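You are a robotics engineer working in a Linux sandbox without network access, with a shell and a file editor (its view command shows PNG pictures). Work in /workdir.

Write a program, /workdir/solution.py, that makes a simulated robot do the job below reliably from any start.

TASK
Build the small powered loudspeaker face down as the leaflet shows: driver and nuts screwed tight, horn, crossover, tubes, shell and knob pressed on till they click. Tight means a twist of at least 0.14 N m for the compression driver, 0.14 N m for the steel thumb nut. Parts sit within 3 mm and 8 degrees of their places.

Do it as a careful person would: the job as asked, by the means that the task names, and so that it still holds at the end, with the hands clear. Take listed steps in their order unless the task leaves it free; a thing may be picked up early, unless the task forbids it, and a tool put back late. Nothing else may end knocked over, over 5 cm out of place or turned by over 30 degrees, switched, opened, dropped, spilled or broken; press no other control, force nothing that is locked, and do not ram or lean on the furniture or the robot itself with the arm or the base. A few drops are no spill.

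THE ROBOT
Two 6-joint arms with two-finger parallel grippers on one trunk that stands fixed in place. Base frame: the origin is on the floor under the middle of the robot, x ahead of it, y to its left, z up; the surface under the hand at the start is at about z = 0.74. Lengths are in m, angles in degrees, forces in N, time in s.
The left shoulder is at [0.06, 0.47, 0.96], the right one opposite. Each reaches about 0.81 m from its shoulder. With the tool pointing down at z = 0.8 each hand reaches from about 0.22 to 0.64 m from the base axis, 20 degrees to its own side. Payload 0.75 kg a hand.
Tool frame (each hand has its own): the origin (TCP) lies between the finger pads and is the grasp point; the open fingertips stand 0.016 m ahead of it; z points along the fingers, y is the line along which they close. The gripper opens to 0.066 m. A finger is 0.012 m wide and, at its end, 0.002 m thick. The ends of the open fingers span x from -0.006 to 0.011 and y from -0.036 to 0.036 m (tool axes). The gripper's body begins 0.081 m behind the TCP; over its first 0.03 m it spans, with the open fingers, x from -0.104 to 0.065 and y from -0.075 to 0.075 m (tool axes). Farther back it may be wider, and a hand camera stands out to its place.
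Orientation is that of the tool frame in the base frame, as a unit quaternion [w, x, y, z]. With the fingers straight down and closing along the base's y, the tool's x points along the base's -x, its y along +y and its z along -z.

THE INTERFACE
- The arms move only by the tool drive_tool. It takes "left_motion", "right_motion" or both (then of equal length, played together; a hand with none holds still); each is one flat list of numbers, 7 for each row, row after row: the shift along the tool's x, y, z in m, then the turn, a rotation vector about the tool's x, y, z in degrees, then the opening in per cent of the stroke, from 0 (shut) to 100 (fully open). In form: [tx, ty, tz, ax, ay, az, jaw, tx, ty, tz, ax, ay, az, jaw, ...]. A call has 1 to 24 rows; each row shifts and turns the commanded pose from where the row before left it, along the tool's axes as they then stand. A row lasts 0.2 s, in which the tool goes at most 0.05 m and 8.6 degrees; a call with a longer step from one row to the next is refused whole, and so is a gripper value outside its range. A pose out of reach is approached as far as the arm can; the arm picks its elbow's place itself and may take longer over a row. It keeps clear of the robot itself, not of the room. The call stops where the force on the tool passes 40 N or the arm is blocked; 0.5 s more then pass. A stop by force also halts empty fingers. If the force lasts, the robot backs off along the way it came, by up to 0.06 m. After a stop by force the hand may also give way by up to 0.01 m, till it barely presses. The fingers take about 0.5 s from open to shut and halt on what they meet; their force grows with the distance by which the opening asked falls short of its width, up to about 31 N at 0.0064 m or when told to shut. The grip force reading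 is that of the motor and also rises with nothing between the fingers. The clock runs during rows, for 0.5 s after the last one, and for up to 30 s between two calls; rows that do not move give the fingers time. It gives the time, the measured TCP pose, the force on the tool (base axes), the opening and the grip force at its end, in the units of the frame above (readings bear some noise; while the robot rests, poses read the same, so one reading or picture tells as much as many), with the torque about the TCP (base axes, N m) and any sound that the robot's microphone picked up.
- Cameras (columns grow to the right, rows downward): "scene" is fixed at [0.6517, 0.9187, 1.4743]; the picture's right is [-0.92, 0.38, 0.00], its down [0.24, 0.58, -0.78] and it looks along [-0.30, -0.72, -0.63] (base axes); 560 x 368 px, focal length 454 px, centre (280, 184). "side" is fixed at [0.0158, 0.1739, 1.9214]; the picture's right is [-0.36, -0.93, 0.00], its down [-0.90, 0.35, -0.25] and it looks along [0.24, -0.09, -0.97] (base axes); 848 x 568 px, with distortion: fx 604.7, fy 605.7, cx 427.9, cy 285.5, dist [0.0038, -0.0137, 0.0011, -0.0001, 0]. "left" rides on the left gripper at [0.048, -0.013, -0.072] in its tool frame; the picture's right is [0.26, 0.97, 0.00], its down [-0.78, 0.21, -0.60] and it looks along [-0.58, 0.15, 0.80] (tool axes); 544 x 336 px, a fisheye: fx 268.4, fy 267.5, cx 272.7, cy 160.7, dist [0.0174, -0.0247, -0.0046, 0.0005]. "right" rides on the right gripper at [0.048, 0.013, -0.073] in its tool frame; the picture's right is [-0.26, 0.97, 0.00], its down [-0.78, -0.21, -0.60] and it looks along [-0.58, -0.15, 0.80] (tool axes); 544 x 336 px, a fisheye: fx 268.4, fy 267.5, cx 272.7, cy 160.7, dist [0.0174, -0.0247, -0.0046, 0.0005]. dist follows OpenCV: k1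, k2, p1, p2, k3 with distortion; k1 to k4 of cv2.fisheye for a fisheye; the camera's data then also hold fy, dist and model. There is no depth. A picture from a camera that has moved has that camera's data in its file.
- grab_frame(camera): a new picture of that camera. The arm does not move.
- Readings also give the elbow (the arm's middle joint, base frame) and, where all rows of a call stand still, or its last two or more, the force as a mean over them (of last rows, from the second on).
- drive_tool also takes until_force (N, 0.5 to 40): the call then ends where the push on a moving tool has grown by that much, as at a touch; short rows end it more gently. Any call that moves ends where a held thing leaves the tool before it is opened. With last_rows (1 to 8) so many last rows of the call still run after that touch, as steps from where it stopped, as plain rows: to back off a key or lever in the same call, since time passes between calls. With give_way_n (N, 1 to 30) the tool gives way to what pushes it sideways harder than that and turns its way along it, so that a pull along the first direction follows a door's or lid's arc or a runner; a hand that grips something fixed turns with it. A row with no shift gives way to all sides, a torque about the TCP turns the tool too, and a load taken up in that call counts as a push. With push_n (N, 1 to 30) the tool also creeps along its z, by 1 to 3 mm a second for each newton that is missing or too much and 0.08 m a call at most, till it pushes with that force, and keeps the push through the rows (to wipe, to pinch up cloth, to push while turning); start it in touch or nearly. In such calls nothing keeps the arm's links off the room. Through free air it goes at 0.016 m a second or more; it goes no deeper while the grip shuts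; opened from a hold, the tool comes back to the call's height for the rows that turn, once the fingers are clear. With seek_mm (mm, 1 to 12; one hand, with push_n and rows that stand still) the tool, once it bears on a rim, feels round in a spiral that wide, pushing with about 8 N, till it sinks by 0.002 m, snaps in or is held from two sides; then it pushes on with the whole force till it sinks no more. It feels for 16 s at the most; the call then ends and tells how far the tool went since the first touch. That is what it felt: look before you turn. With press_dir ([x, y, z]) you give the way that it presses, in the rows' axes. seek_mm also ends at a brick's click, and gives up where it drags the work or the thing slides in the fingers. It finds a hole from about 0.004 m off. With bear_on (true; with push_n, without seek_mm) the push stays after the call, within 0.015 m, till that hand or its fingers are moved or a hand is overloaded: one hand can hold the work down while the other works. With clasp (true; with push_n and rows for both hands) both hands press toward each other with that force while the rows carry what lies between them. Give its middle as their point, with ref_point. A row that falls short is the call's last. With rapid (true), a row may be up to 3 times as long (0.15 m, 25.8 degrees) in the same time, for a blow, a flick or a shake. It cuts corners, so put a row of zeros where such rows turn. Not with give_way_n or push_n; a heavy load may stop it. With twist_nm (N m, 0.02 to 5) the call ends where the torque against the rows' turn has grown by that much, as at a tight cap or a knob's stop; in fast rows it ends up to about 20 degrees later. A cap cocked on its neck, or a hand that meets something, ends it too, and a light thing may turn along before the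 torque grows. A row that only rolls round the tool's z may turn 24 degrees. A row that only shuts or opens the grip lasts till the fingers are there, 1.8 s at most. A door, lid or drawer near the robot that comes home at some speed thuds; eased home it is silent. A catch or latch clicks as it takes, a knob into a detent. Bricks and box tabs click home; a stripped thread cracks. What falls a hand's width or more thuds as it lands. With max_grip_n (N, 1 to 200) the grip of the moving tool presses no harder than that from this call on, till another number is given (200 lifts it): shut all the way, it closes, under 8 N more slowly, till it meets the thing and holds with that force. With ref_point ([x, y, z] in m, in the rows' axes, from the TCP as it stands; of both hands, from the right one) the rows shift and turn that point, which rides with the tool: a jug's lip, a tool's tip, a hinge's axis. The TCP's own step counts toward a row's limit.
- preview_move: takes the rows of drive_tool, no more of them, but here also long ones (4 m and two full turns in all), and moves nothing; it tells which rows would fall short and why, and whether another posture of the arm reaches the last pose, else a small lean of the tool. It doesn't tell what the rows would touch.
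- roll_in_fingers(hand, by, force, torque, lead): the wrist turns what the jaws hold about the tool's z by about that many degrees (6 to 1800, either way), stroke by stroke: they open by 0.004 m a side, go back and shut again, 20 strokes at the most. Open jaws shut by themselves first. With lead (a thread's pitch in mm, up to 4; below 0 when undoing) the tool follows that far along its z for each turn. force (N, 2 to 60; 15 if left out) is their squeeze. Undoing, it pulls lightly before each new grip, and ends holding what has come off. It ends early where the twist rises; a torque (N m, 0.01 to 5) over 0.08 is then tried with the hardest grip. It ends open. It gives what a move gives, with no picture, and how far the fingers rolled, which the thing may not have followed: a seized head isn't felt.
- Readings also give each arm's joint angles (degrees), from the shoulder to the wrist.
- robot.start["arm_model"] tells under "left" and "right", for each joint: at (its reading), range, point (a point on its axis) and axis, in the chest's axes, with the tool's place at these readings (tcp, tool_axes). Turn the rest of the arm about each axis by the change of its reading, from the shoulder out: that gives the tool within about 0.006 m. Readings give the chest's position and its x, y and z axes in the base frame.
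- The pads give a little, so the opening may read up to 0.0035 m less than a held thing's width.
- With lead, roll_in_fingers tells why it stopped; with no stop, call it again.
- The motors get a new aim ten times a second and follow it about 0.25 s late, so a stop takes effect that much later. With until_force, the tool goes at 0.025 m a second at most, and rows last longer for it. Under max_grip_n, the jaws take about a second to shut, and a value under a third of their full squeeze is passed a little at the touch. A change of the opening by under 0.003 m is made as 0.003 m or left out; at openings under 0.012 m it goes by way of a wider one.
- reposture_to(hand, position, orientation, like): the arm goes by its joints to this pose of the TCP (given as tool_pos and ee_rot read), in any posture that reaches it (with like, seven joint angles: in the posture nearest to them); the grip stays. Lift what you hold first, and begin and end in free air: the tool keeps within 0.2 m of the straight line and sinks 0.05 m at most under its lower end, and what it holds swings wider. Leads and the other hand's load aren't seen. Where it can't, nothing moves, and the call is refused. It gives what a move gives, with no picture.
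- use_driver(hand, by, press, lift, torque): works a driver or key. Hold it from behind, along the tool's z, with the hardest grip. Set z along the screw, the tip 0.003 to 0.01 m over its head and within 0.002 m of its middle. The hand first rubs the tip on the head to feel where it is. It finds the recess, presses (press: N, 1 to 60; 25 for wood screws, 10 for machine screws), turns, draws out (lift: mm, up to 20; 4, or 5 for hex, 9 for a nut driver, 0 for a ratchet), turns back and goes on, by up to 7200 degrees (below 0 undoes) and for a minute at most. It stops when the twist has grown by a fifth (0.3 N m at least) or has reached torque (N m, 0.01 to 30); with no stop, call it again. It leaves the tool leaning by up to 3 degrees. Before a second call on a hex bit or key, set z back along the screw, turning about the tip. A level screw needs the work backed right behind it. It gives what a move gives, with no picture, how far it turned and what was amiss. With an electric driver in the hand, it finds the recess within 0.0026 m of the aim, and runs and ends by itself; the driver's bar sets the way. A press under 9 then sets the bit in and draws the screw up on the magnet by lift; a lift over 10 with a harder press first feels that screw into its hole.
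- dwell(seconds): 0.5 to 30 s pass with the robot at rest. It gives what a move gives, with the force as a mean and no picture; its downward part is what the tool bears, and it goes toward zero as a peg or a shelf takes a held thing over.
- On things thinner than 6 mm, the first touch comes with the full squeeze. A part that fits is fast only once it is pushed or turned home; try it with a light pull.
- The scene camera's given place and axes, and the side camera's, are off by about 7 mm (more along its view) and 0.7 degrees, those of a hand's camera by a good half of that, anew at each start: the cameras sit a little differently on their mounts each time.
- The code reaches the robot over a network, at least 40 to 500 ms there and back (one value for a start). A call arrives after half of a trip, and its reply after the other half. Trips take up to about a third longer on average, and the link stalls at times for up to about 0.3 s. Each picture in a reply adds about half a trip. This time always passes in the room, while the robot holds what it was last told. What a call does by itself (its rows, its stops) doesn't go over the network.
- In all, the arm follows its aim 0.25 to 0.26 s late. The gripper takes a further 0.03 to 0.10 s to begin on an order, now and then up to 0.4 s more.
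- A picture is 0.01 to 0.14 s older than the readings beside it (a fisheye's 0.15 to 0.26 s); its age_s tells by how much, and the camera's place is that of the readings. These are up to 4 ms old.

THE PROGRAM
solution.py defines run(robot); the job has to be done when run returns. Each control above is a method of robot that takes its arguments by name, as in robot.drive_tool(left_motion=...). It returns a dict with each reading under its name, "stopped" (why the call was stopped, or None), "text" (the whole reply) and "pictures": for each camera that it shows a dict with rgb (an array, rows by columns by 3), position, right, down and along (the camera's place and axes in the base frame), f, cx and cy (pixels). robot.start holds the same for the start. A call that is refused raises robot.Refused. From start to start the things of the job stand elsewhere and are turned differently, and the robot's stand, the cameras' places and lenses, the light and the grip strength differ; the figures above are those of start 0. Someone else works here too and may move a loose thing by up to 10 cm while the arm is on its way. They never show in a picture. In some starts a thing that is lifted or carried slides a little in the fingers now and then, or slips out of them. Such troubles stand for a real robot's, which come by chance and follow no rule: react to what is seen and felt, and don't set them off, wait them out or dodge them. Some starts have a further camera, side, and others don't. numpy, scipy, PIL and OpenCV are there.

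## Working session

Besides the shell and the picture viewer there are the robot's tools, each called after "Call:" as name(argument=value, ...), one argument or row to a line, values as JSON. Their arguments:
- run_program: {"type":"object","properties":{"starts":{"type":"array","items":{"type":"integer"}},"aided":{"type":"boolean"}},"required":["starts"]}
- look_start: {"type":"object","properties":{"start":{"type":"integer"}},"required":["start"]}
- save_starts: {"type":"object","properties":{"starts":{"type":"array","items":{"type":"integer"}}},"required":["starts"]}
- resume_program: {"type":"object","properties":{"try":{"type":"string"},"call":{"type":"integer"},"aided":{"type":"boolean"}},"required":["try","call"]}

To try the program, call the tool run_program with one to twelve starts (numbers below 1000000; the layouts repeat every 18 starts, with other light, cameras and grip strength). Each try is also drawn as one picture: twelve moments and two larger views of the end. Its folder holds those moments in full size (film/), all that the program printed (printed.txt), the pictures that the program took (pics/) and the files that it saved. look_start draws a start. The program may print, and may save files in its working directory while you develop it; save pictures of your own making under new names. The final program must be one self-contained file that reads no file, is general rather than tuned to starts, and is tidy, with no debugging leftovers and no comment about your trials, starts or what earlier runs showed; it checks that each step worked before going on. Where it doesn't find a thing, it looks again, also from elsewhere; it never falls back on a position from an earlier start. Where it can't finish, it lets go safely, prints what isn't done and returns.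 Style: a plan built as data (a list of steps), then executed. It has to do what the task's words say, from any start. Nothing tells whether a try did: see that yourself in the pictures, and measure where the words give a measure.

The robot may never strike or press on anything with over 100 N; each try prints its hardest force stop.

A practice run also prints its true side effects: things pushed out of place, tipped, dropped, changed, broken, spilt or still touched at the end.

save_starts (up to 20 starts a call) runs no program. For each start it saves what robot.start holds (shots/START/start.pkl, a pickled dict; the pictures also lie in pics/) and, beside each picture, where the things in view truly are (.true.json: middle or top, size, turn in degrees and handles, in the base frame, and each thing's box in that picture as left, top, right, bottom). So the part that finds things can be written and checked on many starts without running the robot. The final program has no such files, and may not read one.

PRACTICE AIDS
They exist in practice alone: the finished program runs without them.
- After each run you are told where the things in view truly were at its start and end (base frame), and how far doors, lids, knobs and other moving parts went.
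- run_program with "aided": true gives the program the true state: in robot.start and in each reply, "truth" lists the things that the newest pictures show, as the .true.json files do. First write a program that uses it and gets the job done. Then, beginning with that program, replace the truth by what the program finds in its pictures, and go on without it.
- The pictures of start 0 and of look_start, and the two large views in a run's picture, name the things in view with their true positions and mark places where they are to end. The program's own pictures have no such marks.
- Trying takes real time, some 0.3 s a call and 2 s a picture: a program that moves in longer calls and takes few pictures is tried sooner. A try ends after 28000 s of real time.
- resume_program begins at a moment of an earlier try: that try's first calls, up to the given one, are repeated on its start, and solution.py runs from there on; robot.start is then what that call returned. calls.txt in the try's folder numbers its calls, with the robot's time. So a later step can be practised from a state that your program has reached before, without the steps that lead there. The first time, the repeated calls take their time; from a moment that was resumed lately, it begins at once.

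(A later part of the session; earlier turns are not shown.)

```bash
cd /workdir; mkdir -p dev view; cat > dev/lay.py <<'E'
import json,glob,pickle
for s in range(18):
    th={}
    allth=[]
    for c in ['side','scene','left','right']:
        try: t=json.load(open(f'shots/{s}/pics/000_{c}.true.json'))['things']
        except Exception as e: continue
        for x in t:
            k=(x['name'],tuple(x['centre']))
            if k not in th: th[k]=x
    st=pickle.load(open(f'shots/{s}/start.pkl','rb'))
    print('start',s, st['left_tool_pos'], st['right_tool_pos'], st['chest position'], {c:(p['position'].round(2).tolist(),p['rgb'].shape[:2],p['f']) for c,p in st['pictures'].items() if c in('side','scene')})
    for k,x in th.items(): print('   ',x['name'],x['centre'],x['size'],x['yaw'],x['tilt'],x['foot_top_z'],{a:b for a,b in x.items() if a not in('name','centre','size','yaw','tilt','foot_top_z','box')} or '')
E
python3 dev/lay.py
```

```text
start 0 [0.3631, 0.2074, 1.0489] [0.3374, -0.1027, 1.0251] [0.0, -0.0, 0.9599] {'scene': ([0.65, 0.92, 1.47], (368, 560), 454.2), 'side': ([0.02, 0.17, 1.92], (568, 848), 604.7)}
    speaker baffle [0.44, 0.08, 0.759] [0.29, 0.19, 0.038] -90.0 0 [0.74, 0.778] 
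    woofer [0.499, -0.163, 0.768] [0.12, 0.12, 0.056] -98.0 0 [0.74, 0.796] 
    amplifier plate [0.428, -0.381, 0.756] [0.176, 0.12, 0.033] 11.0 0 [0.74, 0.773] 
    tweeter horn [0.287, 0.001, 0.762] [0.06, 0.08, 0.045] 94.0 0 [0.74, 0.785] 
    compression driver [0.276, -0.227, 0.754] [0.052, 0.052, 0.028] -90.0 0 [0.74, 0.768] 
    crossover board [0.23, -0.354, 0.75] [0.03, 0.11, 0.02] 18.0 0 [0.74, 0.76] 
    red port tube [0.364, -0.188, 0.753] [0.027, 0.026, 0.055] 53.0 90 [0.74, 0.766] 
    red port tube [0.238, -0.1, 0.753] [0.027, 0.026, 0.055] 46.0 90 [0.74, 0.766] 
    rear shell [0.428, 0.454, 0.795] [0.32, 0.19, 0.11] 120.0 0 [0.74, 0.85] 
    steel thumb nut [0.233, 0.337, 0.751] [0.021, 0.021, 0.022] 60.0 0 [0.74, 0.762] 
    steel thumb nut [0.225, 0.105, 0.751] [0.021, 0.021, 0.022] -33.0 0 [0.74, 0.762] 
    steel thumb nut [0.323, -0.1, 0.751] [0.021, 0.021, 0.022] -102.0 0 [0.74, 0.762] 
    steel thumb nut [0.611, 0.05, 0.751] [0.021, 0.021, 0.022] 173.0 0 [0.74, 0.762] 
    yellow volume knob [0.288, 0.207, 0.748] [0.022, 0.022, 0.017] -124.0 0 [0.74, 0.757] 
start 1 [0.3499, 0.0449, 1.0062] [0.3728, -0.2492, 1.0739] [0.0003, 0.0, 0.9601] {'scene': ([0.42, -0.89, 1.42], (368, 560), 410.9), 'side': ([0.11, 0.15, 1.93], (568, 848), 731.9)}
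    speaker baffle [0.44, 0.03, 0.759] [0.29, 0.19, 0.038] -90.0 0 [0.74, 0.778] 
    woofer [0.509, -0.199, 0.768] [0.12, 0.12, 0.056] -97.0 0 [0.74, 0.796] 
    amplifier plate [0.556, -0.378, 0.756] [0.176, 0.12, 0.033] -14.0 0 [0.74, 0.773] 
    tweeter horn [0.366, -0.191, 0.762] [0.06, 0.08, 0.045] -158.0 0 [0.74, 0.785] 
    compression driver [0.297, -0.333, 0.754] [0.052, 0.052, 0.028] -109.0 0 [0.74, 0.768] 
    crossover board [0.283, -0.468, 0.75] [0.03, 0.11, 0.02] -180.0 0 [0.74, 0.76] 
    red port tube [0.26, -0.208, 0.753] [0.027, 0.026, 0.055] -155.0 90 [0.74, 0.766] 
    red port tube [0.231, -0.045, 0.753] [0.027, 0.026, 0.055] 16.0 90 [0.74, 0.766] 
    rear shell [0.439, 0.389, 0.795] [0.32, 0.19, 0.11] 110.0 0 [0.74, 0.85] 
    steel thumb nut [0.279, 0.116, 0.751] [0.021, 0.021, 0.022] 172.0 0 [0.74, 0.762] 
    steel thumb nut [0.274, -0.134, 0.751] [0.021, 0.021, 0.022] -17.0 0 [0.74, 0.762] 
    steel thumb nut [0.303, -0.08, 0.751] [0.021, 0.021, 0.022] 109.0 0 [0.74, 0.762] 
    steel thumb nut [0.369, -0.297, 0.751] [0.021, 0.021, 0.022] -109.0 0 [0.74, 0.762] 
    yellow volume knob [0.215, -0.399, 0.748] [0.022, 0.022, 0.017] 170.0 0 [0.74, 0.757] 
    leaflet [0.716, 0.031, 0.873] [0.42, 0.193, 0.265] -93.0 0 [0.74, 1.005] 
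start 2 [0.4227, 0.3592, 0.9794] [0.2867, -0.0252, 1.0349] [0.0001, 0.0, 0.9601] {'scene': ([-0.25, 0.54, 1.65], (368, 560), 505.5), 'side': ([0.1, -0.17, 1.94], (568, 848), 709.4)}
    speaker baffle [0.5, 0.069, 0.759] [0.29, 0.19, 0.038] -91.0 0 [0.74, 0.778] 
    woofer [0.55, -0.16, 0.768] [0.12, 0.12, 0.056] -87.0 0 [0.74, 0.796] 
    amplifier plate [0.635, -0.361, 0.756] [0.176, 0.12, 0.033] -168.0 0 [0.74, 0.773] 
    tweeter horn [0.387, -0.139, 0.762] [0.06, 0.08, 0.045] -86.0 0 [0.74, 0.785] 
    compression driver [0.371, -0.297, 0.754] [0.052, 0.052, 0.028] -139.0 0 [0.74, 0.768] 
    crossover board [0.401, -0.423, 0.75] [0.03, 0.11, 0.02] -99.0 0 [0.74, 0.76] 
    red port tube [0.247, 0.205, 0.753] [0.027, 0.026, 0.055] 17.0 90 [0.74, 0.766] 
    red port tube [0.306, 0.065, 0.753] [0.027, 0.026, 0.055] -73.0 90 [0.74, 0.766] 
    rear shell [0.517, 0.45, 0.795] [0.32, 0.19, 0.11] -180.0 0 [0.74, 0.85] 
    steel thumb nut [0.296, -0.006, 0.751] [0.021, 0.021, 0.022] -39.0 0 [0.74, 0.762] 
    steel thumb nut [0.33, 0.241, 0.751] [0.021, 0.021, 0.022] -101.0 0 [0.74, 0.762] 
    steel thumb nut [0.454, 0.302, 0.751] [0.021, 0.021, 0.022] -29.0 0 [0.74, 0.762] 
    steel thumb nut [0.329, 0.342, 0.751] [0.021, 0.021, 0.022] 172.0 0 [0.74, 0.762] 
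    yellow volume knob [0.369, 0.071, 0.748] [0.022, 0.022, 0.017] -51.0 0 [0.74, 0.757] 
start 3 [0.3865, 0.157, 0.9522] [0.3053, -0.1777, 1.0824] [0.0, 0.0, 0.9599] {'scene': ([0.98, -0.19, 1.73], (368, 560), 413.6), 'side': ([0.08, 0.21, 1.89], (568, 848), 663.0)}
    speaker baffle [0.505, 0.046, 0.759] [0.29, 0.19, 0.038] -84.0 0 [0.74, 0.778] 
    woofer [0.578, -0.21, 0.768] [0.12, 0.12, 0.056] -85.0 0 [0.74, 0.796] 
    amplifier plate [0.587, -0.415, 0.756] [0.176, 0.12, 0.033] 105.0 0 [0.74, 0.773] 
    tweeter horn [0.447, -0.199, 0.762] [0.06, 0.08, 0.045] -80.0 0 [0.74, 0.785] 
    compression driver [0.344, -0.31, 0.754] [0.052, 0.052, 0.028] 80.0 0 [0.74, 0.768] 
    crossover board [0.407, -0.502, 0.75] [0.03, 0.11, 0.02] -120.0 0 [0.74, 0.76] 
    red port tube [0.354, 0.046, 0.753] [0.027, 0.026, 0.055] -27.0 90 [0.74, 0.766] 
    red port tube [0.282, -0.04, 0.753] [0.027, 0.026, 0.055] -101.0 90 [0.74, 0.766] 
    rear shell [0.428, 0.361, 0.795] [0.32, 0.19, 0.11] -2.0 0 [0.74, 0.85] 
    steel thumb nut [0.275, 0.083, 0.751] [0.021, 0.021, 0.022] 138.0 0 [0.74, 0.762] 
    steel thumb nut [0.296, 0.195, 0.751] [0.021, 0.021, 0.022] 164.0 0 [0.74, 0.762] 
    steel thumb nut [0.309, -0.107, 0.751] [0.021, 0.021, 0.022] 106.0 0 [0.74, 0.762] 
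    steel thumb nut [0.331, -0.162, 0.751] [0.021, 0.021, 0.022] 162.0 0 [0.74, 0.762] 
    yellow volume knob [0.348, -0.22, 0.748] [0.022, 0.022, 0.017] -84.0 0 [0.74, 0.757] 
    leaflet [0.765, 0.131, 0.873] [0.42, 0.193, 0.265] -88.0 0 [0.74, 1.005] 
start 4 [0.3695, 0.1945, 1.014] [0.3331, -0.1153, 0.9871] [-0.0001, -0.0, 0.9601] {'scene': ([-0.32, -0.47, 1.44], (368, 560), 493.8), 'side': ([0.0, 0.08, 1.91], (568, 848), 657.2)}
    speaker baffle [0.49, 0.13, 0.759] [0.29, 0.19, 0.038] -90.0 0 [0.74, 0.778] 
    woofer [0.545, -0.112, 0.768] [0.12, 0.12, 0.056] -79.0 0 [0.74, 0.796] 
    amplifier plate [0.536, -0.322, 0.756] [0.176, 0.12, 0.033] 165.0 0 [0.74, 0.773] 
    tweeter horn [0.412, -0.101, 0.762] [0.06, 0.08, 0.045] 14.0 0 [0.74, 0.785] 
    compression driver [0.289, -0.094, 0.754] [0.052, 0.052, 0.028] -97.0 0 [0.74, 0.768] 
    crossover board [0.379, -0.273, 0.75] [0.03, 0.11, 0.02] 20.0 0 [0.74, 0.76] 
    red port tube [0.298, -0.251, 0.753] [0.027, 0.026, 0.055] 78.0 90 [0.74, 0.766] 
    red port tube [0.333, -0.404, 0.753] [0.027, 0.026, 0.055] 46.0 90 [0.74, 0.766] 
    rear shell [0.474, 0.511, 0.795] [0.32, 0.19, 0.11] 77.0 0 [0.74, 0.85] 
    steel thumb nut [0.337, 0.279, 0.751] [0.021, 0.021, 0.022] -114.0 0 [0.74, 0.762] 
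    steel thumb nut [0.304, 0.091, 0.751] [0.021, 0.021, 0.022] 121.0 0 [0.74, 0.762] 
    steel thumb nut [0.345, -0.066, 0.751] [0.021, 0.021, 0.022] 89.0 0 [0.74, 0.762] 
    steel thumb nut [0.285, -0.162, 0.751] [0.021, 0.021, 0.022] -6.0 0 [0.74, 0.762] 
    yellow volume knob [0.356, 0.15, 0.748] [0.022, 0.022, 0.017] -1.0 0 [0.74, 0.757] 
start 5 [0.3138, 0.1633, 1.0503] [0.3288, -0.1273, 0.984] [0.0, -0.0002, 0.9599] {'scene': ([0.17, 0.97, 1.44], (368, 560), 470.6), 'side': ([0.2, -0.23, 1.93], (568, 848), 693.1)}
    speaker baffle [0.608, 0.085, 0.759] [0.29, 0.19, 0.038] -95.0 0 [0.74, 0.778] 
    woofer [0.639, -0.161, 0.768] [0.12, 0.12, 0.056] -84.0 0 [0.74, 0.796] 
    amplifier plate [0.7, -0.375, 0.756] [0.176, 0.12, 0.033] 146.0 0 [0.74, 0.773] 
    tweeter horn [0.506, -0.206, 0.762] [0.06, 0.08, 0.045] -80.0 0 [0.74, 0.785] 
    compression driver [0.505, -0.304, 0.754] [0.052, 0.052, 0.028] -114.0 0 [0.74, 0.768] 
    crossover board [0.521, -0.412, 0.75] [0.03, 0.11, 0.02] -97.0 0 [0.74, 0.76] 
    red port tube [0.433, -0.041, 0.753] [0.027, 0.026, 0.055] 121.0 90 [0.74, 0.766] 
    red port tube [0.507, -0.478, 0.753] [0.027, 0.026, 0.055] 64.0 90 [0.74, 0.766] 
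    rear shell [0.574, 0.462, 0.795] [0.32, 0.19, 0.11] -94.0 0 [0.74, 0.85] 
    steel thumb nut [0.403, 0.111, 0.751] [0.021, 0.021, 0.022] -34.0 0 [0.74, 0.762] 
    steel thumb nut [0.471, 0.101, 0.751] [0.021, 0.021, 0.022] 177.0 0 [0.74, 0.762] 
    steel thumb nut [0.454, 0.198, 0.751] [0.021, 0.021, 0.022] 131.0 0 [0.74, 0.762] 
    steel thumb nut [0.391, 0.159, 0.751] [0.021, 0.021, 0.022] -140.0 0 [0.74, 0.762] 
    yellow volume knob [0.481, -0.127, 0.748] [0.022, 0.022, 0.017] 63.0 0 [0.74, 0.757] 
start 6 [0.354, 0.222, 1.0217] [0.3402, -0.0897, 0.9776] [-0.0001, 0.0, 0.9601] {'scene': ([0.68, 0.95, 1.62], (368, 560), 450.9), 'side': ([-0.03, 0.13, 1.97], (568, 848), 722.5)}
    speaker baffle [0.49, 0.13, 0.759] [0.29, 0.19, 0.038] -90.0 0 [0.74, 0.778] 
    woofer [0.544, -0.11, 0.768] [0.12, 0.12, 0.056] -100.0 0 [0.74, 0.796] 
    amplifier plate [0.632, -0.335, 0.756] [0.176, 0.12, 0.033] 102.0 0 [0.74, 0.773] 
    tweeter horn [0.409, -0.131, 0.762] [0.06, 0.08, 0.045] -90.0 0 [0.74, 0.785] 
    compression driver [0.308, -0.141, 0.754] [0.052, 0.052, 0.028] 44.0 0 [0.74, 0.768] 
    crossover board [0.411, -0.229, 0.75] [0.03, 0.11, 0.02] -99.0 0 [0.74, 0.76] 
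    red port tube [0.342, -0.037, 0.753] [0.027, 0.026, 0.055] 87.0 90 [0.74, 0.766] 
    red port tube [0.418, -0.323, 0.753] [0.027, 0.026, 0.055] 85.0 90 [0.74, 0.766] 
    rear shell [0.492, 0.517, 0.795] [0.32, 0.19, 0.11] 65.0 0 [0.74, 0.85] 
    steel thumb nut [0.288, 0.213, 0.751] [0.021, 0.021, 0.022] -173.0 0 [0.74, 0.762] 
    steel thumb nut [0.307, 0.164, 0.751] [0.021, 0.021, 0.022] -101.0 0 [0.74, 0.762] 
    steel thumb nut [0.267, 0.167, 0.751] [0.021, 0.021, 0.022] -97.0 0 [0.74, 0.762] 
    steel thumb nut [0.295, 0.119, 0.751] [0.021, 0.021, 0.022] -179.0 0 [0.74, 0.762] 
    yellow volume knob [0.314, 0.063, 0.748] [0.022, 0.022, 0.017] -28.0 0 [0.74, 0.757] 
start 7 [0.4558, 0.3556, 1.0221] [0.2848, -0.043, 1.045] [-0.0001, 0.0, 0.9601] {'scene': ([0.34, -0.78, 1.57], (368, 560), 421.2), 'side': ([-0.11, 0.29, 2.26], (568, 848), 764.0)}
    speaker baffle [0.552, 0.135, 0.759] [0.29, 0.19, 0.038] -96.0 0 [0.74, 0.778] 
    woofer [0.605, -0.106, 0.768] [0.12, 0.12, 0.056] -92.0 0 [0.74, 0.796] 
    amplifier plate [0.602, -0.35, 0.756] [0.176, 0.12, 0.033] 130.0 0 [0.74, 0.773] 
    tweeter horn [0.46, -0.092, 0.762] [0.06, 0.08, 0.045] 101.0 0 [0.74, 0.785] 
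    compression driver [0.323, 0.082, 0.754] [0.052, 0.052, 0.028] -116.0 0 [0.74, 0.768] 
    crossover board [0.412, -0.23, 0.75] [0.03, 0.11, 0.02] -171.0 0 [0.74, 0.76] 
    red port tube [0.358, -0.085, 0.753] [0.027, 0.026, 0.055] 163.0 90 [0.74, 0.766] 
    red port tube [0.401, -0.003, 0.753] [0.027, 0.026, 0.055] -19.0 90 [0.74, 0.766] 
    rear shell [0.441, 0.48, 0.795] [0.32, 0.19, 0.11] -79.0 0 [0.74, 0.85] 
    steel thumb nut [0.396, 0.081, 0.751] [0.021, 0.021, 0.022] -64.0 0 [0.74, 0.762] 
    steel thumb nut [0.409, 0.162, 0.751] [0.021, 0.021, 0.022] -58.0 0 [0.74, 0.762] 
    steel thumb nut [0.408, 0.204, 0.751] [0.021, 0.021, 0.022] 6.0 0 [0.74, 0.762] 
    steel thumb nut [0.343, 0.259, 0.751] [0.021, 0.021, 0.022] -28.0 0 [0.74, 0.762] 
    yellow volume knob [0.334, -0.147, 0.748] [0.022, 0.022, 0.017] 97.0 0 [0.74, 0.757] 
start 8 [0.3212, 0.1487, 1.0278] [0.3738, -0.1848, 0.9897] [0.0001, -0.0, 0.9599] {'scene': ([0.58, 0.92, 1.58], (368, 560), 407.2), 'side': ([-0.02, 0.17, 1.92], (568, 848), 684.8)}
    speaker baffle [0.421, 0.038, 0.759] [0.29, 0.19, 0.038] -85.0 0 [0.74, 0.778] 
    woofer [0.523, -0.196, 0.768] [0.12, 0.12, 0.056] -83.0 0 [0.74, 0.796] 
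    amplifier plate [0.579, -0.429, 0.756] [0.176, 0.12, 0.033] -178.0 0 [0.74, 0.773] 
    tweeter horn [0.371, -0.174, 0.762] [0.06, 0.08, 0.045] 83.0 0 [0.74, 0.785] 
    compression driver [0.278, -0.223, 0.754] [0.052, 0.052, 0.028] -90.0 0 [0.74, 0.768] 
    crossover board [0.337, -0.469, 0.75] [0.03, 0.11, 0.02] -53.0 0 [0.74, 0.76] 
    red port tube [0.376, -0.27, 0.753] [0.027, 0.026, 0.055] -17.0 90 [0.74, 0.766] 
    red port tube [0.253, -0.337, 0.753] [0.027, 0.026, 0.055] -144.0 90 [0.74, 0.766] 
    rear shell [0.472, 0.475, 0.795] [0.32, 0.19, 0.11] 72.0 0 [0.74, 0.85] 
    steel thumb nut [0.412, 0.246, 0.751] [0.021, 0.021, 0.022] 126.0 0 [0.74, 0.762] 
    steel thumb nut [0.275, 0.128, 0.751] [0.021, 0.021, 0.022] -107.0 0 [0.74, 0.762] 
    steel thumb nut [0.275, -0.117, 0.751] [0.021, 0.021, 0.022] -29.0 0 [0.74, 0.762] 
    steel thumb nut [0.258, -0.024, 0.751] [0.021, 0.021, 0.022] 64.0 0 [0.74, 0.762] 
    yellow volume knob [0.244, 0.076, 0.748] [0.022, 0.022, 0.017] 172.0 0 [0.74, 0.757] 
    leaflet [0.714, -0.047, 0.873] [0.42, 0.193, 0.265] -91.0 0 [0.74, 1.005] 
start 9 [0.3259, 0.1376, 1.0038] [0.3352, -0.1095, 1.0268] [-0.0001, 0.0, 0.9601] {'scene': ([0.22, -0.78, 1.49], (368, 560), 463.9), 'side': ([0.79, 0.2, 1.93], (568, 848), 619.3)}
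    speaker baffle [0.509, 0.124, 0.759] [0.29, 0.19, 0.038] -94.0 0 [0.74, 0.778] 
    woofer [0.6, -0.11, 0.768] [0.12, 0.12, 0.056] -87.0 0 [0.74, 0.796] 
    amplifier plate [0.648, -0.294, 0.756] [0.176, 0.12, 0.033] -142.0 0 [0.74, 0.773] 
    tweeter horn [0.408, -0.087, 0.762] [0.06, 0.08, 0.045] -98.0 0 [0.74, 0.785] 
    compression driver [0.34, 0.082, 0.754] [0.052, 0.052, 0.028] -120.0 0 [0.74, 0.768] 
    crossover board [0.451, -0.347, 0.75] [0.03, 0.11, 0.02] -68.0 0 [0.74, 0.76] 
    red port tube [0.45, -0.243, 0.753] [0.027, 0.026, 0.055] -145.0 90 [0.74, 0.766] 
    red port tube [0.359, -0.186, 0.753] [0.027, 0.026, 0.055] 28.0 90 [0.74, 0.766] 
    rear shell [0.566, 0.518, 0.795] [0.32, 0.19, 0.11] -8.0 0 [0.74, 0.85] 
    steel thumb nut [0.313, -0.096, 0.751] [0.021, 0.021, 0.022] 54.0 0 [0.74, 0.762] 
    steel thumb nut [0.378, 0.368, 0.751] [0.021, 0.021, 0.022] -150.0 0 [0.74, 0.762] 
    steel thumb nut [0.668, 0.138, 0.751] [0.021, 0.021, 0.022] 50.0 0 [0.74, 0.762] 
    steel thumb nut [0.352, 0.159, 0.751] [0.021, 0.021, 0.022] 45.0 0 [0.74, 0.762] 
    yellow volume knob [0.355, 0.215, 0.748] [0.022, 0.022, 0.017] -123.0 0 [0.74, 0.757] 
start 10 [0.3574, 0.2162, 1.014] [0.2796, -0.0715, 1.0602] [-0.0, 0.0, 0.96] {'scene': ([0.1, 0.92, 1.5], (368, 560), 505.5), 'side': ([0.21, 0.12, 1.96], (568, 848), 706.9)}
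    speaker baffle [0.47, 0.097, 0.759] [0.29, 0.19, 0.038] -87.0 0 [0.74, 0.778] 
    woofer [0.489, -0.158, 0.768] [0.12, 0.12, 0.056] -101.0 0 [0.74, 0.796] 
    amplifier plate [0.497, -0.357, 0.756] [0.176, 0.12, 0.033] 133.0 0 [0.74, 0.773] 
    tweeter horn [0.298, -0.143, 0.762] [0.06, 0.08, 0.045] -81.0 0 [0.74, 0.785] 
    compression driver [0.323, 0.091, 0.754] [0.052, 0.052, 0.028] 85.0 0 [0.74, 0.768] 
    crossover board [0.283, -0.366, 0.75] [0.03, 0.11, 0.02] -151.0 0 [0.74, 0.76] 
    red port tube [0.295, -0.058, 0.753] [0.027, 0.026, 0.055] -134.0 90 [0.74, 0.766] 
    red port tube [0.267, -0.235, 0.753] [0.027, 0.026, 0.055] -76.0 90 [0.74, 0.766] 
    rear shell [0.471, 0.463, 0.795] [0.32, 0.19, 0.11] -89.0 0 [0.74, 0.85] 
    steel thumb nut [0.331, 0.164, 0.751] [0.021, 0.021, 0.022] 27.0 0 [0.74, 0.762] 
    steel thumb nut [0.275, 0.026, 0.751] [0.021, 0.021, 0.022] -6.0 0 [0.74, 0.762] 
    steel thumb nut [0.237, 0.03, 0.751] [0.021, 0.021, 0.022] -93.0 0 [0.74, 0.762] 
    steel thumb nut [0.319, 0.229, 0.751] [0.021, 0.021, 0.022] 135.0 0 [0.74, 0.762] 
    yellow volume knob [0.263, 0.136, 0.748] [0.022, 0.022, 0.017] 157.0 0 [0.74, 0.757] 
start 11 [0.3452, 0.0725, 1.0074] [0.3642, -0.2042, 1.0341] [0.0001, -0.0, 0.9599] {'scene': ([0.68, 0.8, 1.54], (368, 560), 505.5), 'side': ([0.01, -0.36, 2.29], (568, 848), 764.0)}
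    speaker baffle [0.445, 0.045, 0.759] [0.29, 0.19, 0.038] -100.0 0 [0.74, 0.778] 
    woofer [0.487, -0.248, 0.768] [0.12, 0.12, 0.056] 23.0 0 [0.74, 0.796] 
    amplifier plate [0.535, -0.466, 0.756] [0.176, 0.12, 0.033] -148.0 0 [0.74, 0.773] 
    tweeter horn [0.343, -0.194, 0.762] [0.06, 0.08, 0.045] 19.0 0 [0.74, 0.785] 
    compression driver [0.265, -0.295, 0.754] [0.052, 0.052, 0.028] -4.0 0 [0.74, 0.768] 
    crossover board [0.298, -0.433, 0.75] [0.03, 0.11, 0.02] 114.0 0 [0.74, 0.76] 
    red port tube [0.275, -0.032, 0.753] [0.027, 0.026, 0.055] -105.0 90 [0.74, 0.766] 
    red port tube [0.252, -0.204, 0.753] [0.027, 0.026, 0.055] -36.0 90 [0.74, 0.766] 
    rear shell [0.419, 0.396, 0.795] [0.32, 0.19, 0.11] -8.0 0 [0.74, 0.85] 
    steel thumb nut [0.237, 0.055, 0.751] [0.021, 0.021, 0.022] -35.0 0 [0.74, 0.762] 
    steel thumb nut [0.231, 0.12, 0.751] [0.021, 0.021, 0.022] -99.0 0 [0.74, 0.762] 
    steel thumb nut [0.277, 0.131, 0.751] [0.021, 0.021, 0.022] -128.0 0 [0.74, 0.762] 
    steel thumb nut [0.369, -0.309, 0.751] [0.021, 0.021, 0.022] 44.0 0 [0.74, 0.762] 
    yellow volume knob [0.278, -0.081, 0.748] [0.022, 0.022, 0.017] 163.0 0 [0.74, 0.757] 
    leaflet [0.731, 0.07, 0.873] [0.42, 0.193, 0.265] -86.0 0 [0.74, 1.005] 
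start 12 [0.3635, 0.2057, 1.0014] [0.2772, -0.0795, 1.0526] [0.0001, -0.0001, 0.9602] {'scene': ([0.93, 0.59, 1.66], (368, 560), 482.9), 'side': ([-0.16, -0.47, 1.66], (568, 848), 744.9)}
    speaker baffle [0.493, 0.087, 0.759] [0.29, 0.19, 0.038] -92.0 0 [0.74, 0.778] 
    woofer [0.565, -0.149, 0.768] [0.12, 0.12, 0.056] -97.0 0 [0.74, 0.796] 
    amplifier plate [0.596, -0.344, 0.756] [0.176, 0.12, 0.033] -54.0 0 [0.74, 0.773] 
    tweeter horn [0.361, -0.138, 0.762] [0.06, 0.08, 0.045] 62.0 0 [0.74, 0.785] 
    compression driver [0.298, -0.257, 0.754] [0.052, 0.052, 0.028] 83.0 0 [0.74, 0.768] 
    crossover board [0.393, -0.342, 0.75] [0.03, 0.11, 0.02] -66.0 0 [0.74, 0.76] 
    red port tube [0.309, -0.015, 0.753] [0.027, 0.026, 0.055] -141.0 90 [0.74, 0.766] 
    red port tube [0.279, -0.15, 0.753] [0.027, 0.026, 0.055] 0.0 90 [0.74, 0.766] 
    rear shell [0.466, 0.442, 0.795] [0.32, 0.19, 0.11] -13.0 0 [0.74, 0.85] 
    steel thumb nut [0.453, 0.28, 0.751] [0.021, 0.021, 0.022] 7.0 0 [0.74, 0.762] 
    steel thumb nut [0.299, 0.045, 0.751] [0.021, 0.021, 0.022] 65.0 0 [0.74, 0.762] 
    steel thumb nut [0.326, 0.148, 0.751] [0.021, 0.021, 0.022] 48.0 0 [0.74, 0.762] 
    steel thumb nut [0.35, 0.055, 0.751] [0.021, 0.021, 0.022] -93.0 0 [0.74, 0.762] 
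    yellow volume knob [0.345, 0.23, 0.748] [0.022, 0.022, 0.017] -12.0 0 [0.74, 0.757] 
start 13 [0.3294, 0.1286, 1.0114] [0.2672, -0.1105, 1.0797] [0.0002, -0.0001, 0.96] {'scene': ([0.85, 0.43, 1.74], (368, 560), 472.0), 'side': ([0.01, -0.13, 1.91], (568, 848), 720.1)}
    speaker baffle [0.44, 0.08, 0.759] [0.29, 0.19, 0.038] -90.0 0 [0.74, 0.778] 
    woofer [0.503, -0.142, 0.768] [0.12, 0.12, 0.056] -88.0 0 [0.74, 0.796] 
    amplifier plate [0.485, -0.388, 0.756] [0.176, 0.12, 0.033] -75.0 0 [0.74, 0.773] 
    tweeter horn [0.373, -0.167, 0.762] [0.06, 0.08, 0.045] -131.0 0 [0.74, 0.785] 
    compression driver [0.302, -0.296, 0.754] [0.052, 0.052, 0.028] -55.0 0 [0.74, 0.768] 
    crossover board [0.222, -0.288, 0.75] [0.03, 0.11, 0.02] -8.0 0 [0.74, 0.76] 
    red port tube [0.238, 0.015, 0.753] [0.027, 0.026, 0.055] 100.0 90 [0.74, 0.766] 
    red port tube [0.346, -0.421, 0.753] [0.027, 0.026, 0.055] 109.0 90 [0.74, 0.766] 
    rear shell [0.356, 0.409, 0.795] [0.32, 0.19, 0.11] -89.0 0 [0.74, 0.85] 
    steel thumb nut [0.27, 0.122, 0.751] [0.021, 0.021, 0.022] -104.0 0 [0.74, 0.762] 
    steel thumb nut [0.305, 0.209, 0.751] [0.021, 0.021, 0.022] -52.0 0 [0.74, 0.762] 
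    steel thumb nut [0.233, 0.079, 0.751] [0.021, 0.021, 0.022] -54.0 0 [0.74, 0.762] 
    steel thumb nut [0.303, -0.011, 0.751] [0.021, 0.021, 0.022] -90.0 0 [0.74, 0.762] 
    yellow volume knob [0.289, -0.162, 0.748] [0.022, 0.022, 0.017] -96.0 0 [0.74, 0.757] 
    leaflet [0.72, 0.101, 0.873] [0.42, 0.193, 0.265] -79.0 0 [0.74, 1.005] 
start 14 [0.2843, 0.0548, 1.0393] [0.3306, -0.2567, 1.0481] [-0.0001, 0.0, 0.9599] {'scene': ([0.16, 0.93, 1.5], (368, 560), 435.0), 'side': ([0.71, 0.03, 1.96], (568, 848), 708.3)}
    speaker baffle [0.48, 0.071, 0.759] [0.29, 0.19, 0.038] -92.0 0 [0.74, 0.778] 
    woofer [0.569, -0.16, 0.768] [0.12, 0.12, 0.056] -96.0 0 [0.74, 0.796] 
    amplifier plate [0.588, -0.4, 0.756] [0.176, 0.12, 0.033] -127.0 0 [0.74, 0.773] 
    tweeter horn [0.378, -0.227, 0.762] [0.06, 0.08, 0.045] -105.0 0 [0.74, 0.785] 
    compression driver [0.434, -0.393, 0.754] [0.052, 0.052, 0.028] 23.0 0 [0.74, 0.768] 
    crossover board [0.329, -0.414, 0.75] [0.03, 0.11, 0.02] 39.0 0 [0.74, 0.76] 
    red port tube [0.335, -0.033, 0.753] [0.027, 0.026, 0.055] -32.0 90 [0.74, 0.766] 
    red port tube [0.261, -0.028, 0.753] [0.027, 0.026, 0.055] 122.0 90 [0.74, 0.766] 
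    rear shell [0.462, 0.418, 0.795] [0.32, 0.19, 0.11] 141.0 0 [0.74, 0.85] 
    steel thumb nut [0.333, 0.053, 0.751] [0.021, 0.021, 0.022] -96.0 0 [0.74, 0.762] 
    steel thumb nut [0.354, -0.118, 0.751] [0.021, 0.021, 0.022] 79.0 0 [0.74, 0.762] 
    steel thumb nut [0.304, 0.131, 0.751] [0.021, 0.021, 0.022] 40.0 0 [0.74, 0.762] 
    steel thumb nut [0.397, -0.321, 0.751] [0.021, 0.021, 0.022] 82.0 0 [0.74, 0.762] 
    yellow volume knob [0.445, -0.114, 0.748] [0.022, 0.022, 0.017] -67.0 0 [0.74, 0.757] 
start 15 [0.3154, 0.1605, 1.0747] [0.3224, -0.1443, 1.0604] [0.0001, 0.0002, 0.96] {'scene': ([0.73, 0.81, 1.66], (368, 560), 481.8), 'side': ([0.05, 0.02, 1.99], (568, 848), 721.4)}
    speaker baffle [0.44, 0.08, 0.759] [0.29, 0.19, 0.038] -90.0 0 [0.74, 0.778] 
    woofer [0.511, -0.161, 0.768] [0.12, 0.12, 0.056] -90.0 0 [0.74, 0.796] 
    amplifier plate [0.574, -0.369, 0.756] [0.176, 0.12, 0.033] -90.0 0 [0.74, 0.773] 
    tweeter horn [0.328, -0.149, 0.762] [0.06, 0.08, 0.045] -39.0 0 [0.74, 0.785] 
    compression driver [0.363, -0.306, 0.754] [0.052, 0.052, 0.028] -2.0 0 [0.74, 0.768] 
    crossover board [0.301, -0.275, 0.75] [0.03, 0.11, 0.02] 179.0 0 [0.74, 0.76] 
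    red port tube [0.276, 0.162, 0.753] [0.027, 0.026, 0.055] -148.0 90 [0.74, 0.766] 
    red port tube [0.413, -0.412, 0.753] [0.027, 0.026, 0.055] 75.0 90 [0.74, 0.766] 
    rear shell [0.403, 0.47, 0.795] [0.32, 0.19, 0.11] 55.0 0 [0.74, 0.85] 
    steel thumb nut [0.234, 0.039, 0.751] [0.021, 0.021, 0.022] 77.0 0 [0.74, 0.762] 
    steel thumb nut [0.284, 0.091, 0.751] [0.021, 0.021, 0.022] 79.0 0 [0.74, 0.762] 
    steel thumb nut [0.29, -0.031, 0.751] [0.021, 0.021, 0.022] -137.0 0 [0.74, 0.762] 
    steel thumb nut [0.246, -0.264, 0.751] [0.021, 0.021, 0.022] 92.0 0 [0.74, 0.762] 
    yellow volume knob [0.225, -0.122, 0.748] [0.022, 0.022, 0.017] -18.0 0 [0.74, 0.757] 
start 16 [0.3663, 0.2015, 1.0261] [0.3825, -0.1647, 0.9807] [0.0, 0.0001, 0.96] {'scene': ([0.27, 0.98, 1.53], (368, 560), 395.7), 'side': ([0.02, 0.24, 1.91], (568, 848), 725.6)}
    speaker baffle [0.523, 0.073, 0.759] [0.29, 0.19, 0.038] -88.0 0 [0.74, 0.778] 
    woofer [0.612, -0.159, 0.768] [0.12, 0.12, 0.056] -89.0 0 [0.74, 0.796] 
    amplifier plate [0.579, -0.365, 0.756] [0.176, 0.12, 0.033] 19.0 0 [0.74, 0.773] 
    tweeter horn [0.481, -0.162, 0.762] [0.06, 0.08, 0.045] -120.0 0 [0.74, 0.785] 
    compression driver [0.328, -0.273, 0.754] [0.052, 0.052, 0.028] 39.0 0 [0.74, 0.768] 
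    crossover board [0.386, -0.426, 0.75] [0.03, 0.11, 0.02] -76.0 0 [0.74, 0.76] 
    red port tube [0.358, 0.058, 0.753] [0.027, 0.026, 0.055] 87.0 90 [0.74, 0.766] 
    red port tube [0.37, -0.187, 0.753] [0.027, 0.026, 0.055] -154.0 90 [0.74, 0.766] 
    rear shell [0.518, 0.475, 0.795] [0.32, 0.19, 0.11] 113.0 0 [0.74, 0.85] 
    steel thumb nut [0.375, 0.16, 0.751] [0.021, 0.021, 0.022] 80.0 0 [0.74, 0.762] 
    steel thumb nut [0.391, -0.067, 0.751] [0.021, 0.021, 0.022] -171.0 0 [0.74, 0.762] 
    steel thumb nut [0.386, 0.232, 0.751] [0.021, 0.021, 0.022] -164.0 0 [0.74, 0.762] 
    steel thumb nut [0.323, -0.122, 0.751] [0.021, 0.021, 0.022] 31.0 0 [0.74, 0.762] 
    yellow volume knob [0.418, -0.259, 0.748] [0.022, 0.022, 0.017] -177.0 0 [0.74, 0.757] 
start 17 [0.375, 0.1831, 0.9937] [0.3276, -0.1319, 1.0546] [-0.0001, -0.0, 0.96] {'scene': ([0.31, -0.68, 1.58], (368, 560), 359.5), 'side': ([0.1, 0.39, 1.89], (568, 848), 604.1)}
    speaker baffle [0.561, 0.135, 0.759] [0.29, 0.19, 0.038] -106.0 0 [0.74, 0.778] 
    woofer [0.627, -0.154, 0.768] [0.12, 0.12, 0.056] 174.0 0 [0.74, 0.796] 
    amplifier plate [0.557, -0.357, 0.756] [0.176, 0.12, 0.033] 4.0 0 [0.74, 0.773] 
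    tweeter horn [0.487, -0.102, 0.762] [0.06, 0.08, 0.045] -96.0 0 [0.74, 0.785] 
    compression driver [0.32, -0.241, 0.754] [0.052, 0.052, 0.028] -142.0 0 [0.74, 0.768] 
    crossover board [0.384, -0.389, 0.75] [0.03, 0.11, 0.02] 19.0 0 [0.74, 0.76] 
    red port tube [0.437, -0.205, 0.753] [0.027, 0.026, 0.055] -46.0 90 [0.74, 0.766] 
    red port tube [0.345, -0.072, 0.753] [0.027, 0.026, 0.055] 76.0 90 [0.74, 0.766] 
    rear shell [0.519, 0.511, 0.795] [0.32, 0.19, 0.11] 122.0 0 [0.74, 0.85] 
    steel thumb nut [0.323, 0.168, 0.751] [0.021, 0.021, 0.022] 154.0 0 [0.74, 0.762] 
    steel thumb nut [0.399, 0.044, 0.751] [0.021, 0.021, 0.022] 71.0 0 [0.74, 0.762] 
    steel thumb nut [0.312, -0.005, 0.751] [0.021, 0.021, 0.022] -69.0 0 [0.74, 0.762] 
    steel thumb nut [0.358, -0.011, 0.751] [0.021, 0.021, 0.022] 152.0 0 [0.74, 0.762] 
    yellow volume knob [0.508, -0.215, 0.748] [0.022, 0.022, 0.017] 145.0 0 [0.74, 0.757] 
```

```bash
cd /workdir; cat > dev/mont.py <<'E'
import sys,cv2,numpy as np
def mont(files,out,cols,scale=1.0,labels=None):
    ims=[cv2.imread(f) if isinstance(f,str) else f for f in files]
    ims=[cv2.resize(i,None,fx=scale,fy=scale,interpolation=cv2.INTER_AREA if scale<1 else cv2.INTER_CUBIC) for i in ims]
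    h=max(i.shape[0] for i in ims); w=max(i.shape[1] for i in ims)
    rows=(len(ims)+cols-1)//cols
    M=np.zeros((rows*h,cols*w,3),np.uint8)
    for k,i in enumerate(ims):
        r,c=divmod(k,cols); M[r*h:r*h+i.shape[0],c*w:c*w+i.shape[1]]=i
        lab=labels[k] if labels else (files[k].split('/')[-1] if isinstance(files[k],str) else str(k))
        cv2.putText(M,lab,(c*w+3,r*h+12),cv2.FONT_HERSHEY_SIMPLEX,0.42,(0,255,255),1)
    cv2.imwrite(out,M)
if __name__=='__main__':
    mont(sys.argv[4:],sys.argv[1],int(sys.argv[2]),float(sys.argv[3]))
E
python3 - <<'E'
import sys; sys.path.insert(0,'dev')
from mont import mont
mont([f'shots/{s}/pics/000_side.png' for s in range(1,10)],'view/a.png',3,0.75,[str(s) for s in range(1,10)])
E
```

```text
(no output)
```

View /workdir/view/a.png

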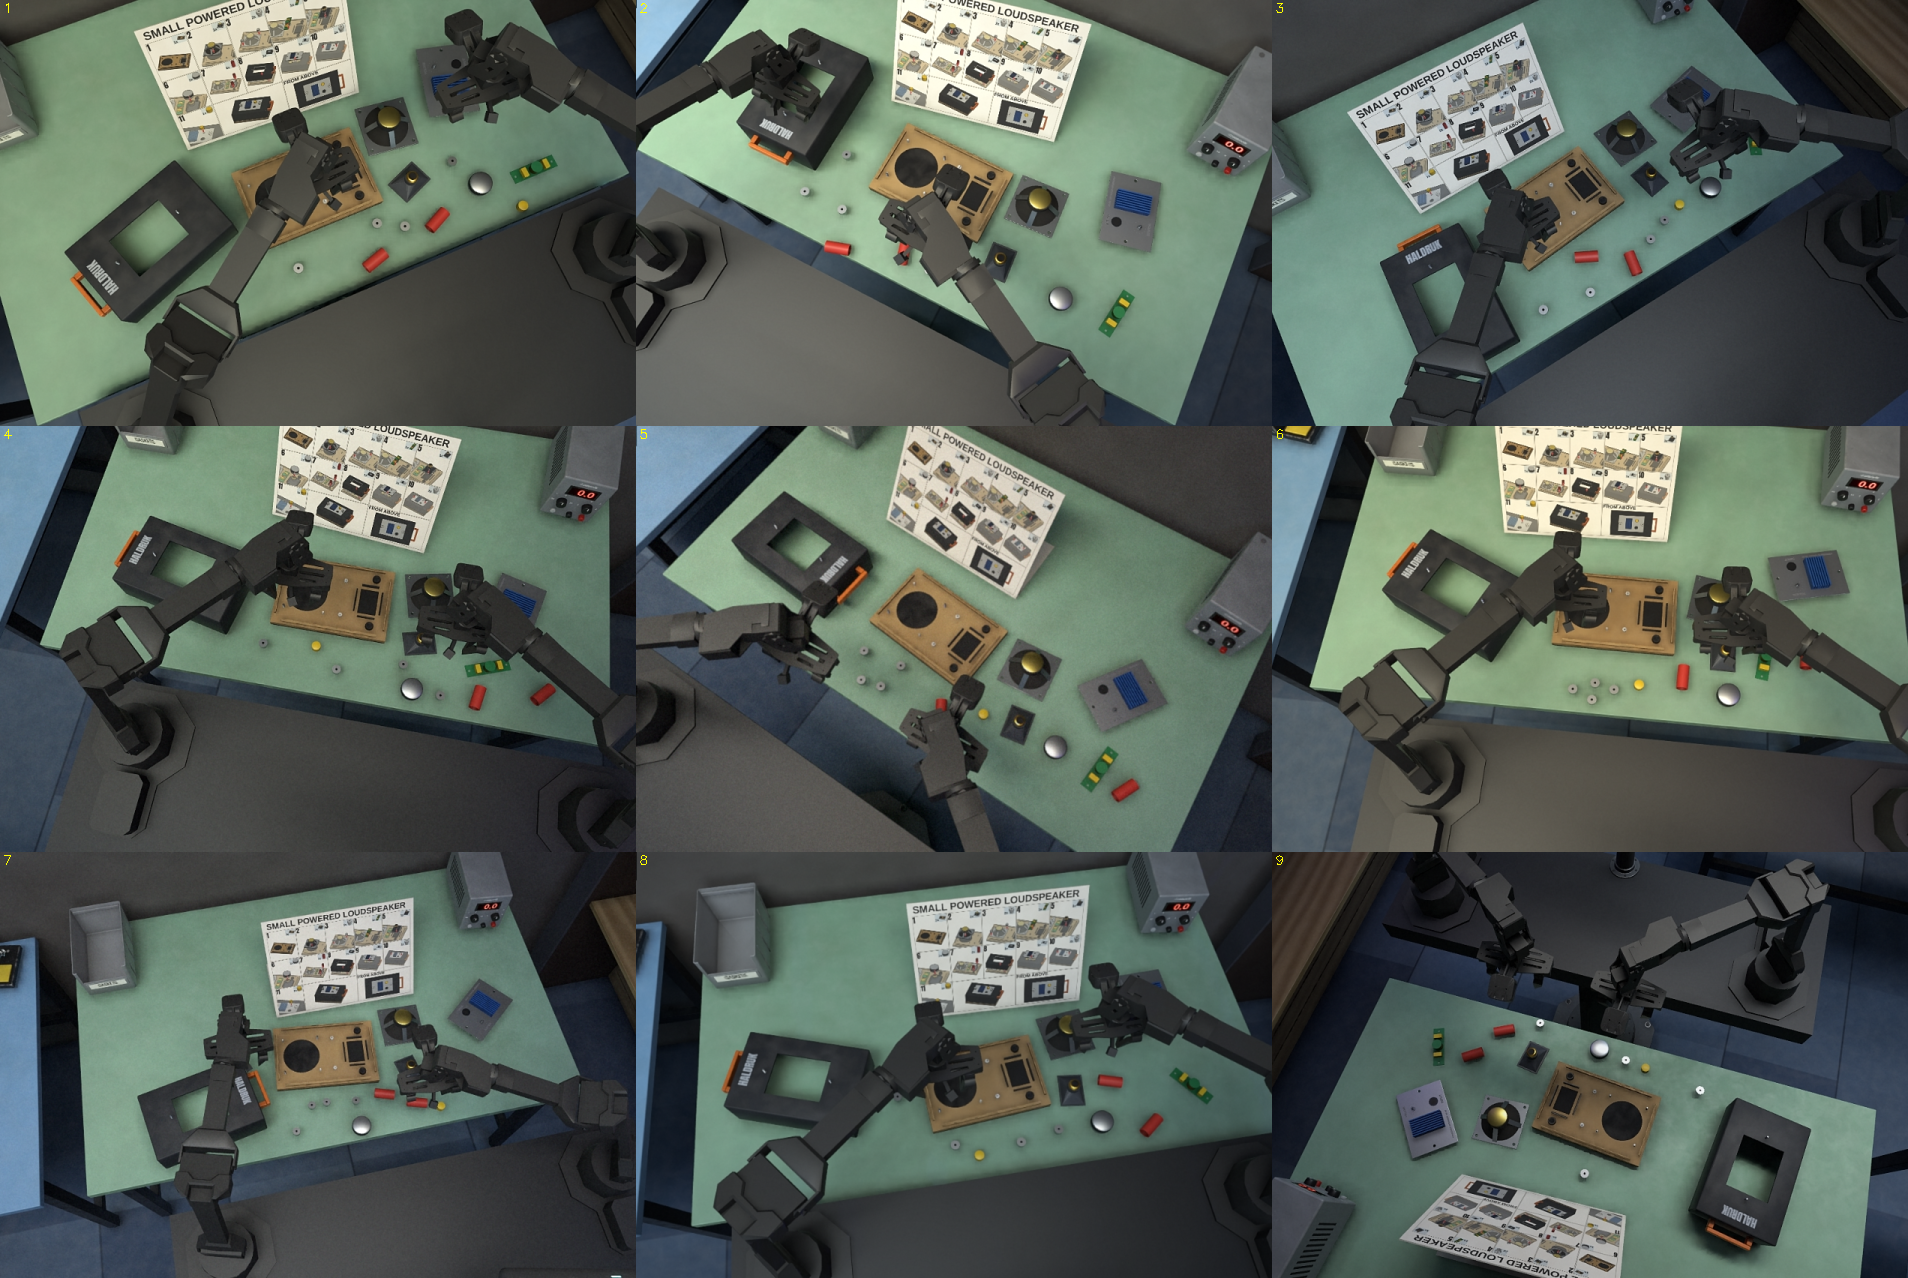

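```bash
cd /workdir; cat > dev/xlib.py <<'E'
import numpy as np, time, pickle, os
from scipy.spatial.transform import Rotation as Rot
def q2R(q): return Rot.from_quat([q[1],q[2],q[3],q[0]]).as_matrix()
def R2q(R):
    q=Rot.from_matrix(R).as_quat(); return [float(q[3]),float(q[0]),float(q[1]),float(q[2])]
def rz(a): return Rot.from_euler('z',a,degrees=True).as_matrix()
def ry(a): return Rot.from_euler('y',a,degrees=True).as_matrix()
def rx(a): return Rot.from_euler('x',a,degrees=True).as_matrix()
DOWN=np.diag([-1.,1,-1])
class Arm:
    def __init__(s,robot,h):
        s.r=robot; s.h=h; s.last=robot.start; s.jaw=100
    def pose(s): return np.array(s.last[s.h+'_tool_pos']),q2R(s.last[s.h+'_ee_rot'])
    def rows(s,p0,R0,p1,R1,jaw,step=0.04,ang=7,n=None):
        rv=Rot.from_matrix(R0.T@R1).as_rotvec(degrees=True)
        n=n or max(1,int(np.ceil(max(np.linalg.norm(p1-p0)/step,np.linalg.norm(rv)/ang))))
        out=[];R=R0
        for i in range(n):
            out.append(list(R.T@(p1-p0)/n)+list(rv/n)+[jaw]); R=R@Rot.from_rotvec(rv/n,degrees=True).as_matrix()
        return out
    def drive(s,rows,**kw):
        for i in range(0,len(rows),24):
            s.last=s.r.drive_tool(**{s.h+'_motion':[float(v) for r in rows[i:i+24] for v in r]},**kw)
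            if s.last['stopped']: print('STOP',s.last['stopped']); break
        return s.last
    def go(s,p,R,jaw=None,**kw):
        if jaw is not None: s.jaw=jaw
        p0,R0=s.pose(); r=s.drive(s.rows(p0,R0,np.array(p,float),R,s.jaw),**kw)
        p1,R1=s.pose()
        print(s.h,'go',np.round(p,3),'err mm',np.round((p1-p)*1e3,1),'deg',np.round(Rot.from_matrix(R1@R.T).as_rotvec(degrees=True),1),'F',r[s.h+'_wrist_force'],'t',r['clock'])
        return r
def thing(rep,name):
    return [t for t in rep['truth']['things'] if t['name']==name] if isinstance(rep['truth'],dict) else [t for t in rep['truth'] if t['name']==name]
E
cat > solution.py <<'E'
import sys,os
sys.path.insert(0,'/workdir/dev')
from xlib import *
def run(robot):
    print(os.getcwd(), list(robot.start.keys()), [a for a in dir(robot) if not a.startswith('_')])
    L=Arm(robot,'left'); R=Arm(robot,'right')
    r=R.go([0.3,-0.4,1.05],DOWN); print(r['text']); print(list(r.keys()), list(r['pictures'].keys()))
    for y in (0.17,0.03,-0.1):
      for x,z in ((0.60,1.0),(0.57,0.92)):
        L.go([x,y,z],rz(-10)@ry(-18)@DOWN)
        r=robot.grab_frame(camera='left')
    print(r['text']); print(list(r.keys()))
E
```

```text
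(no output)
```

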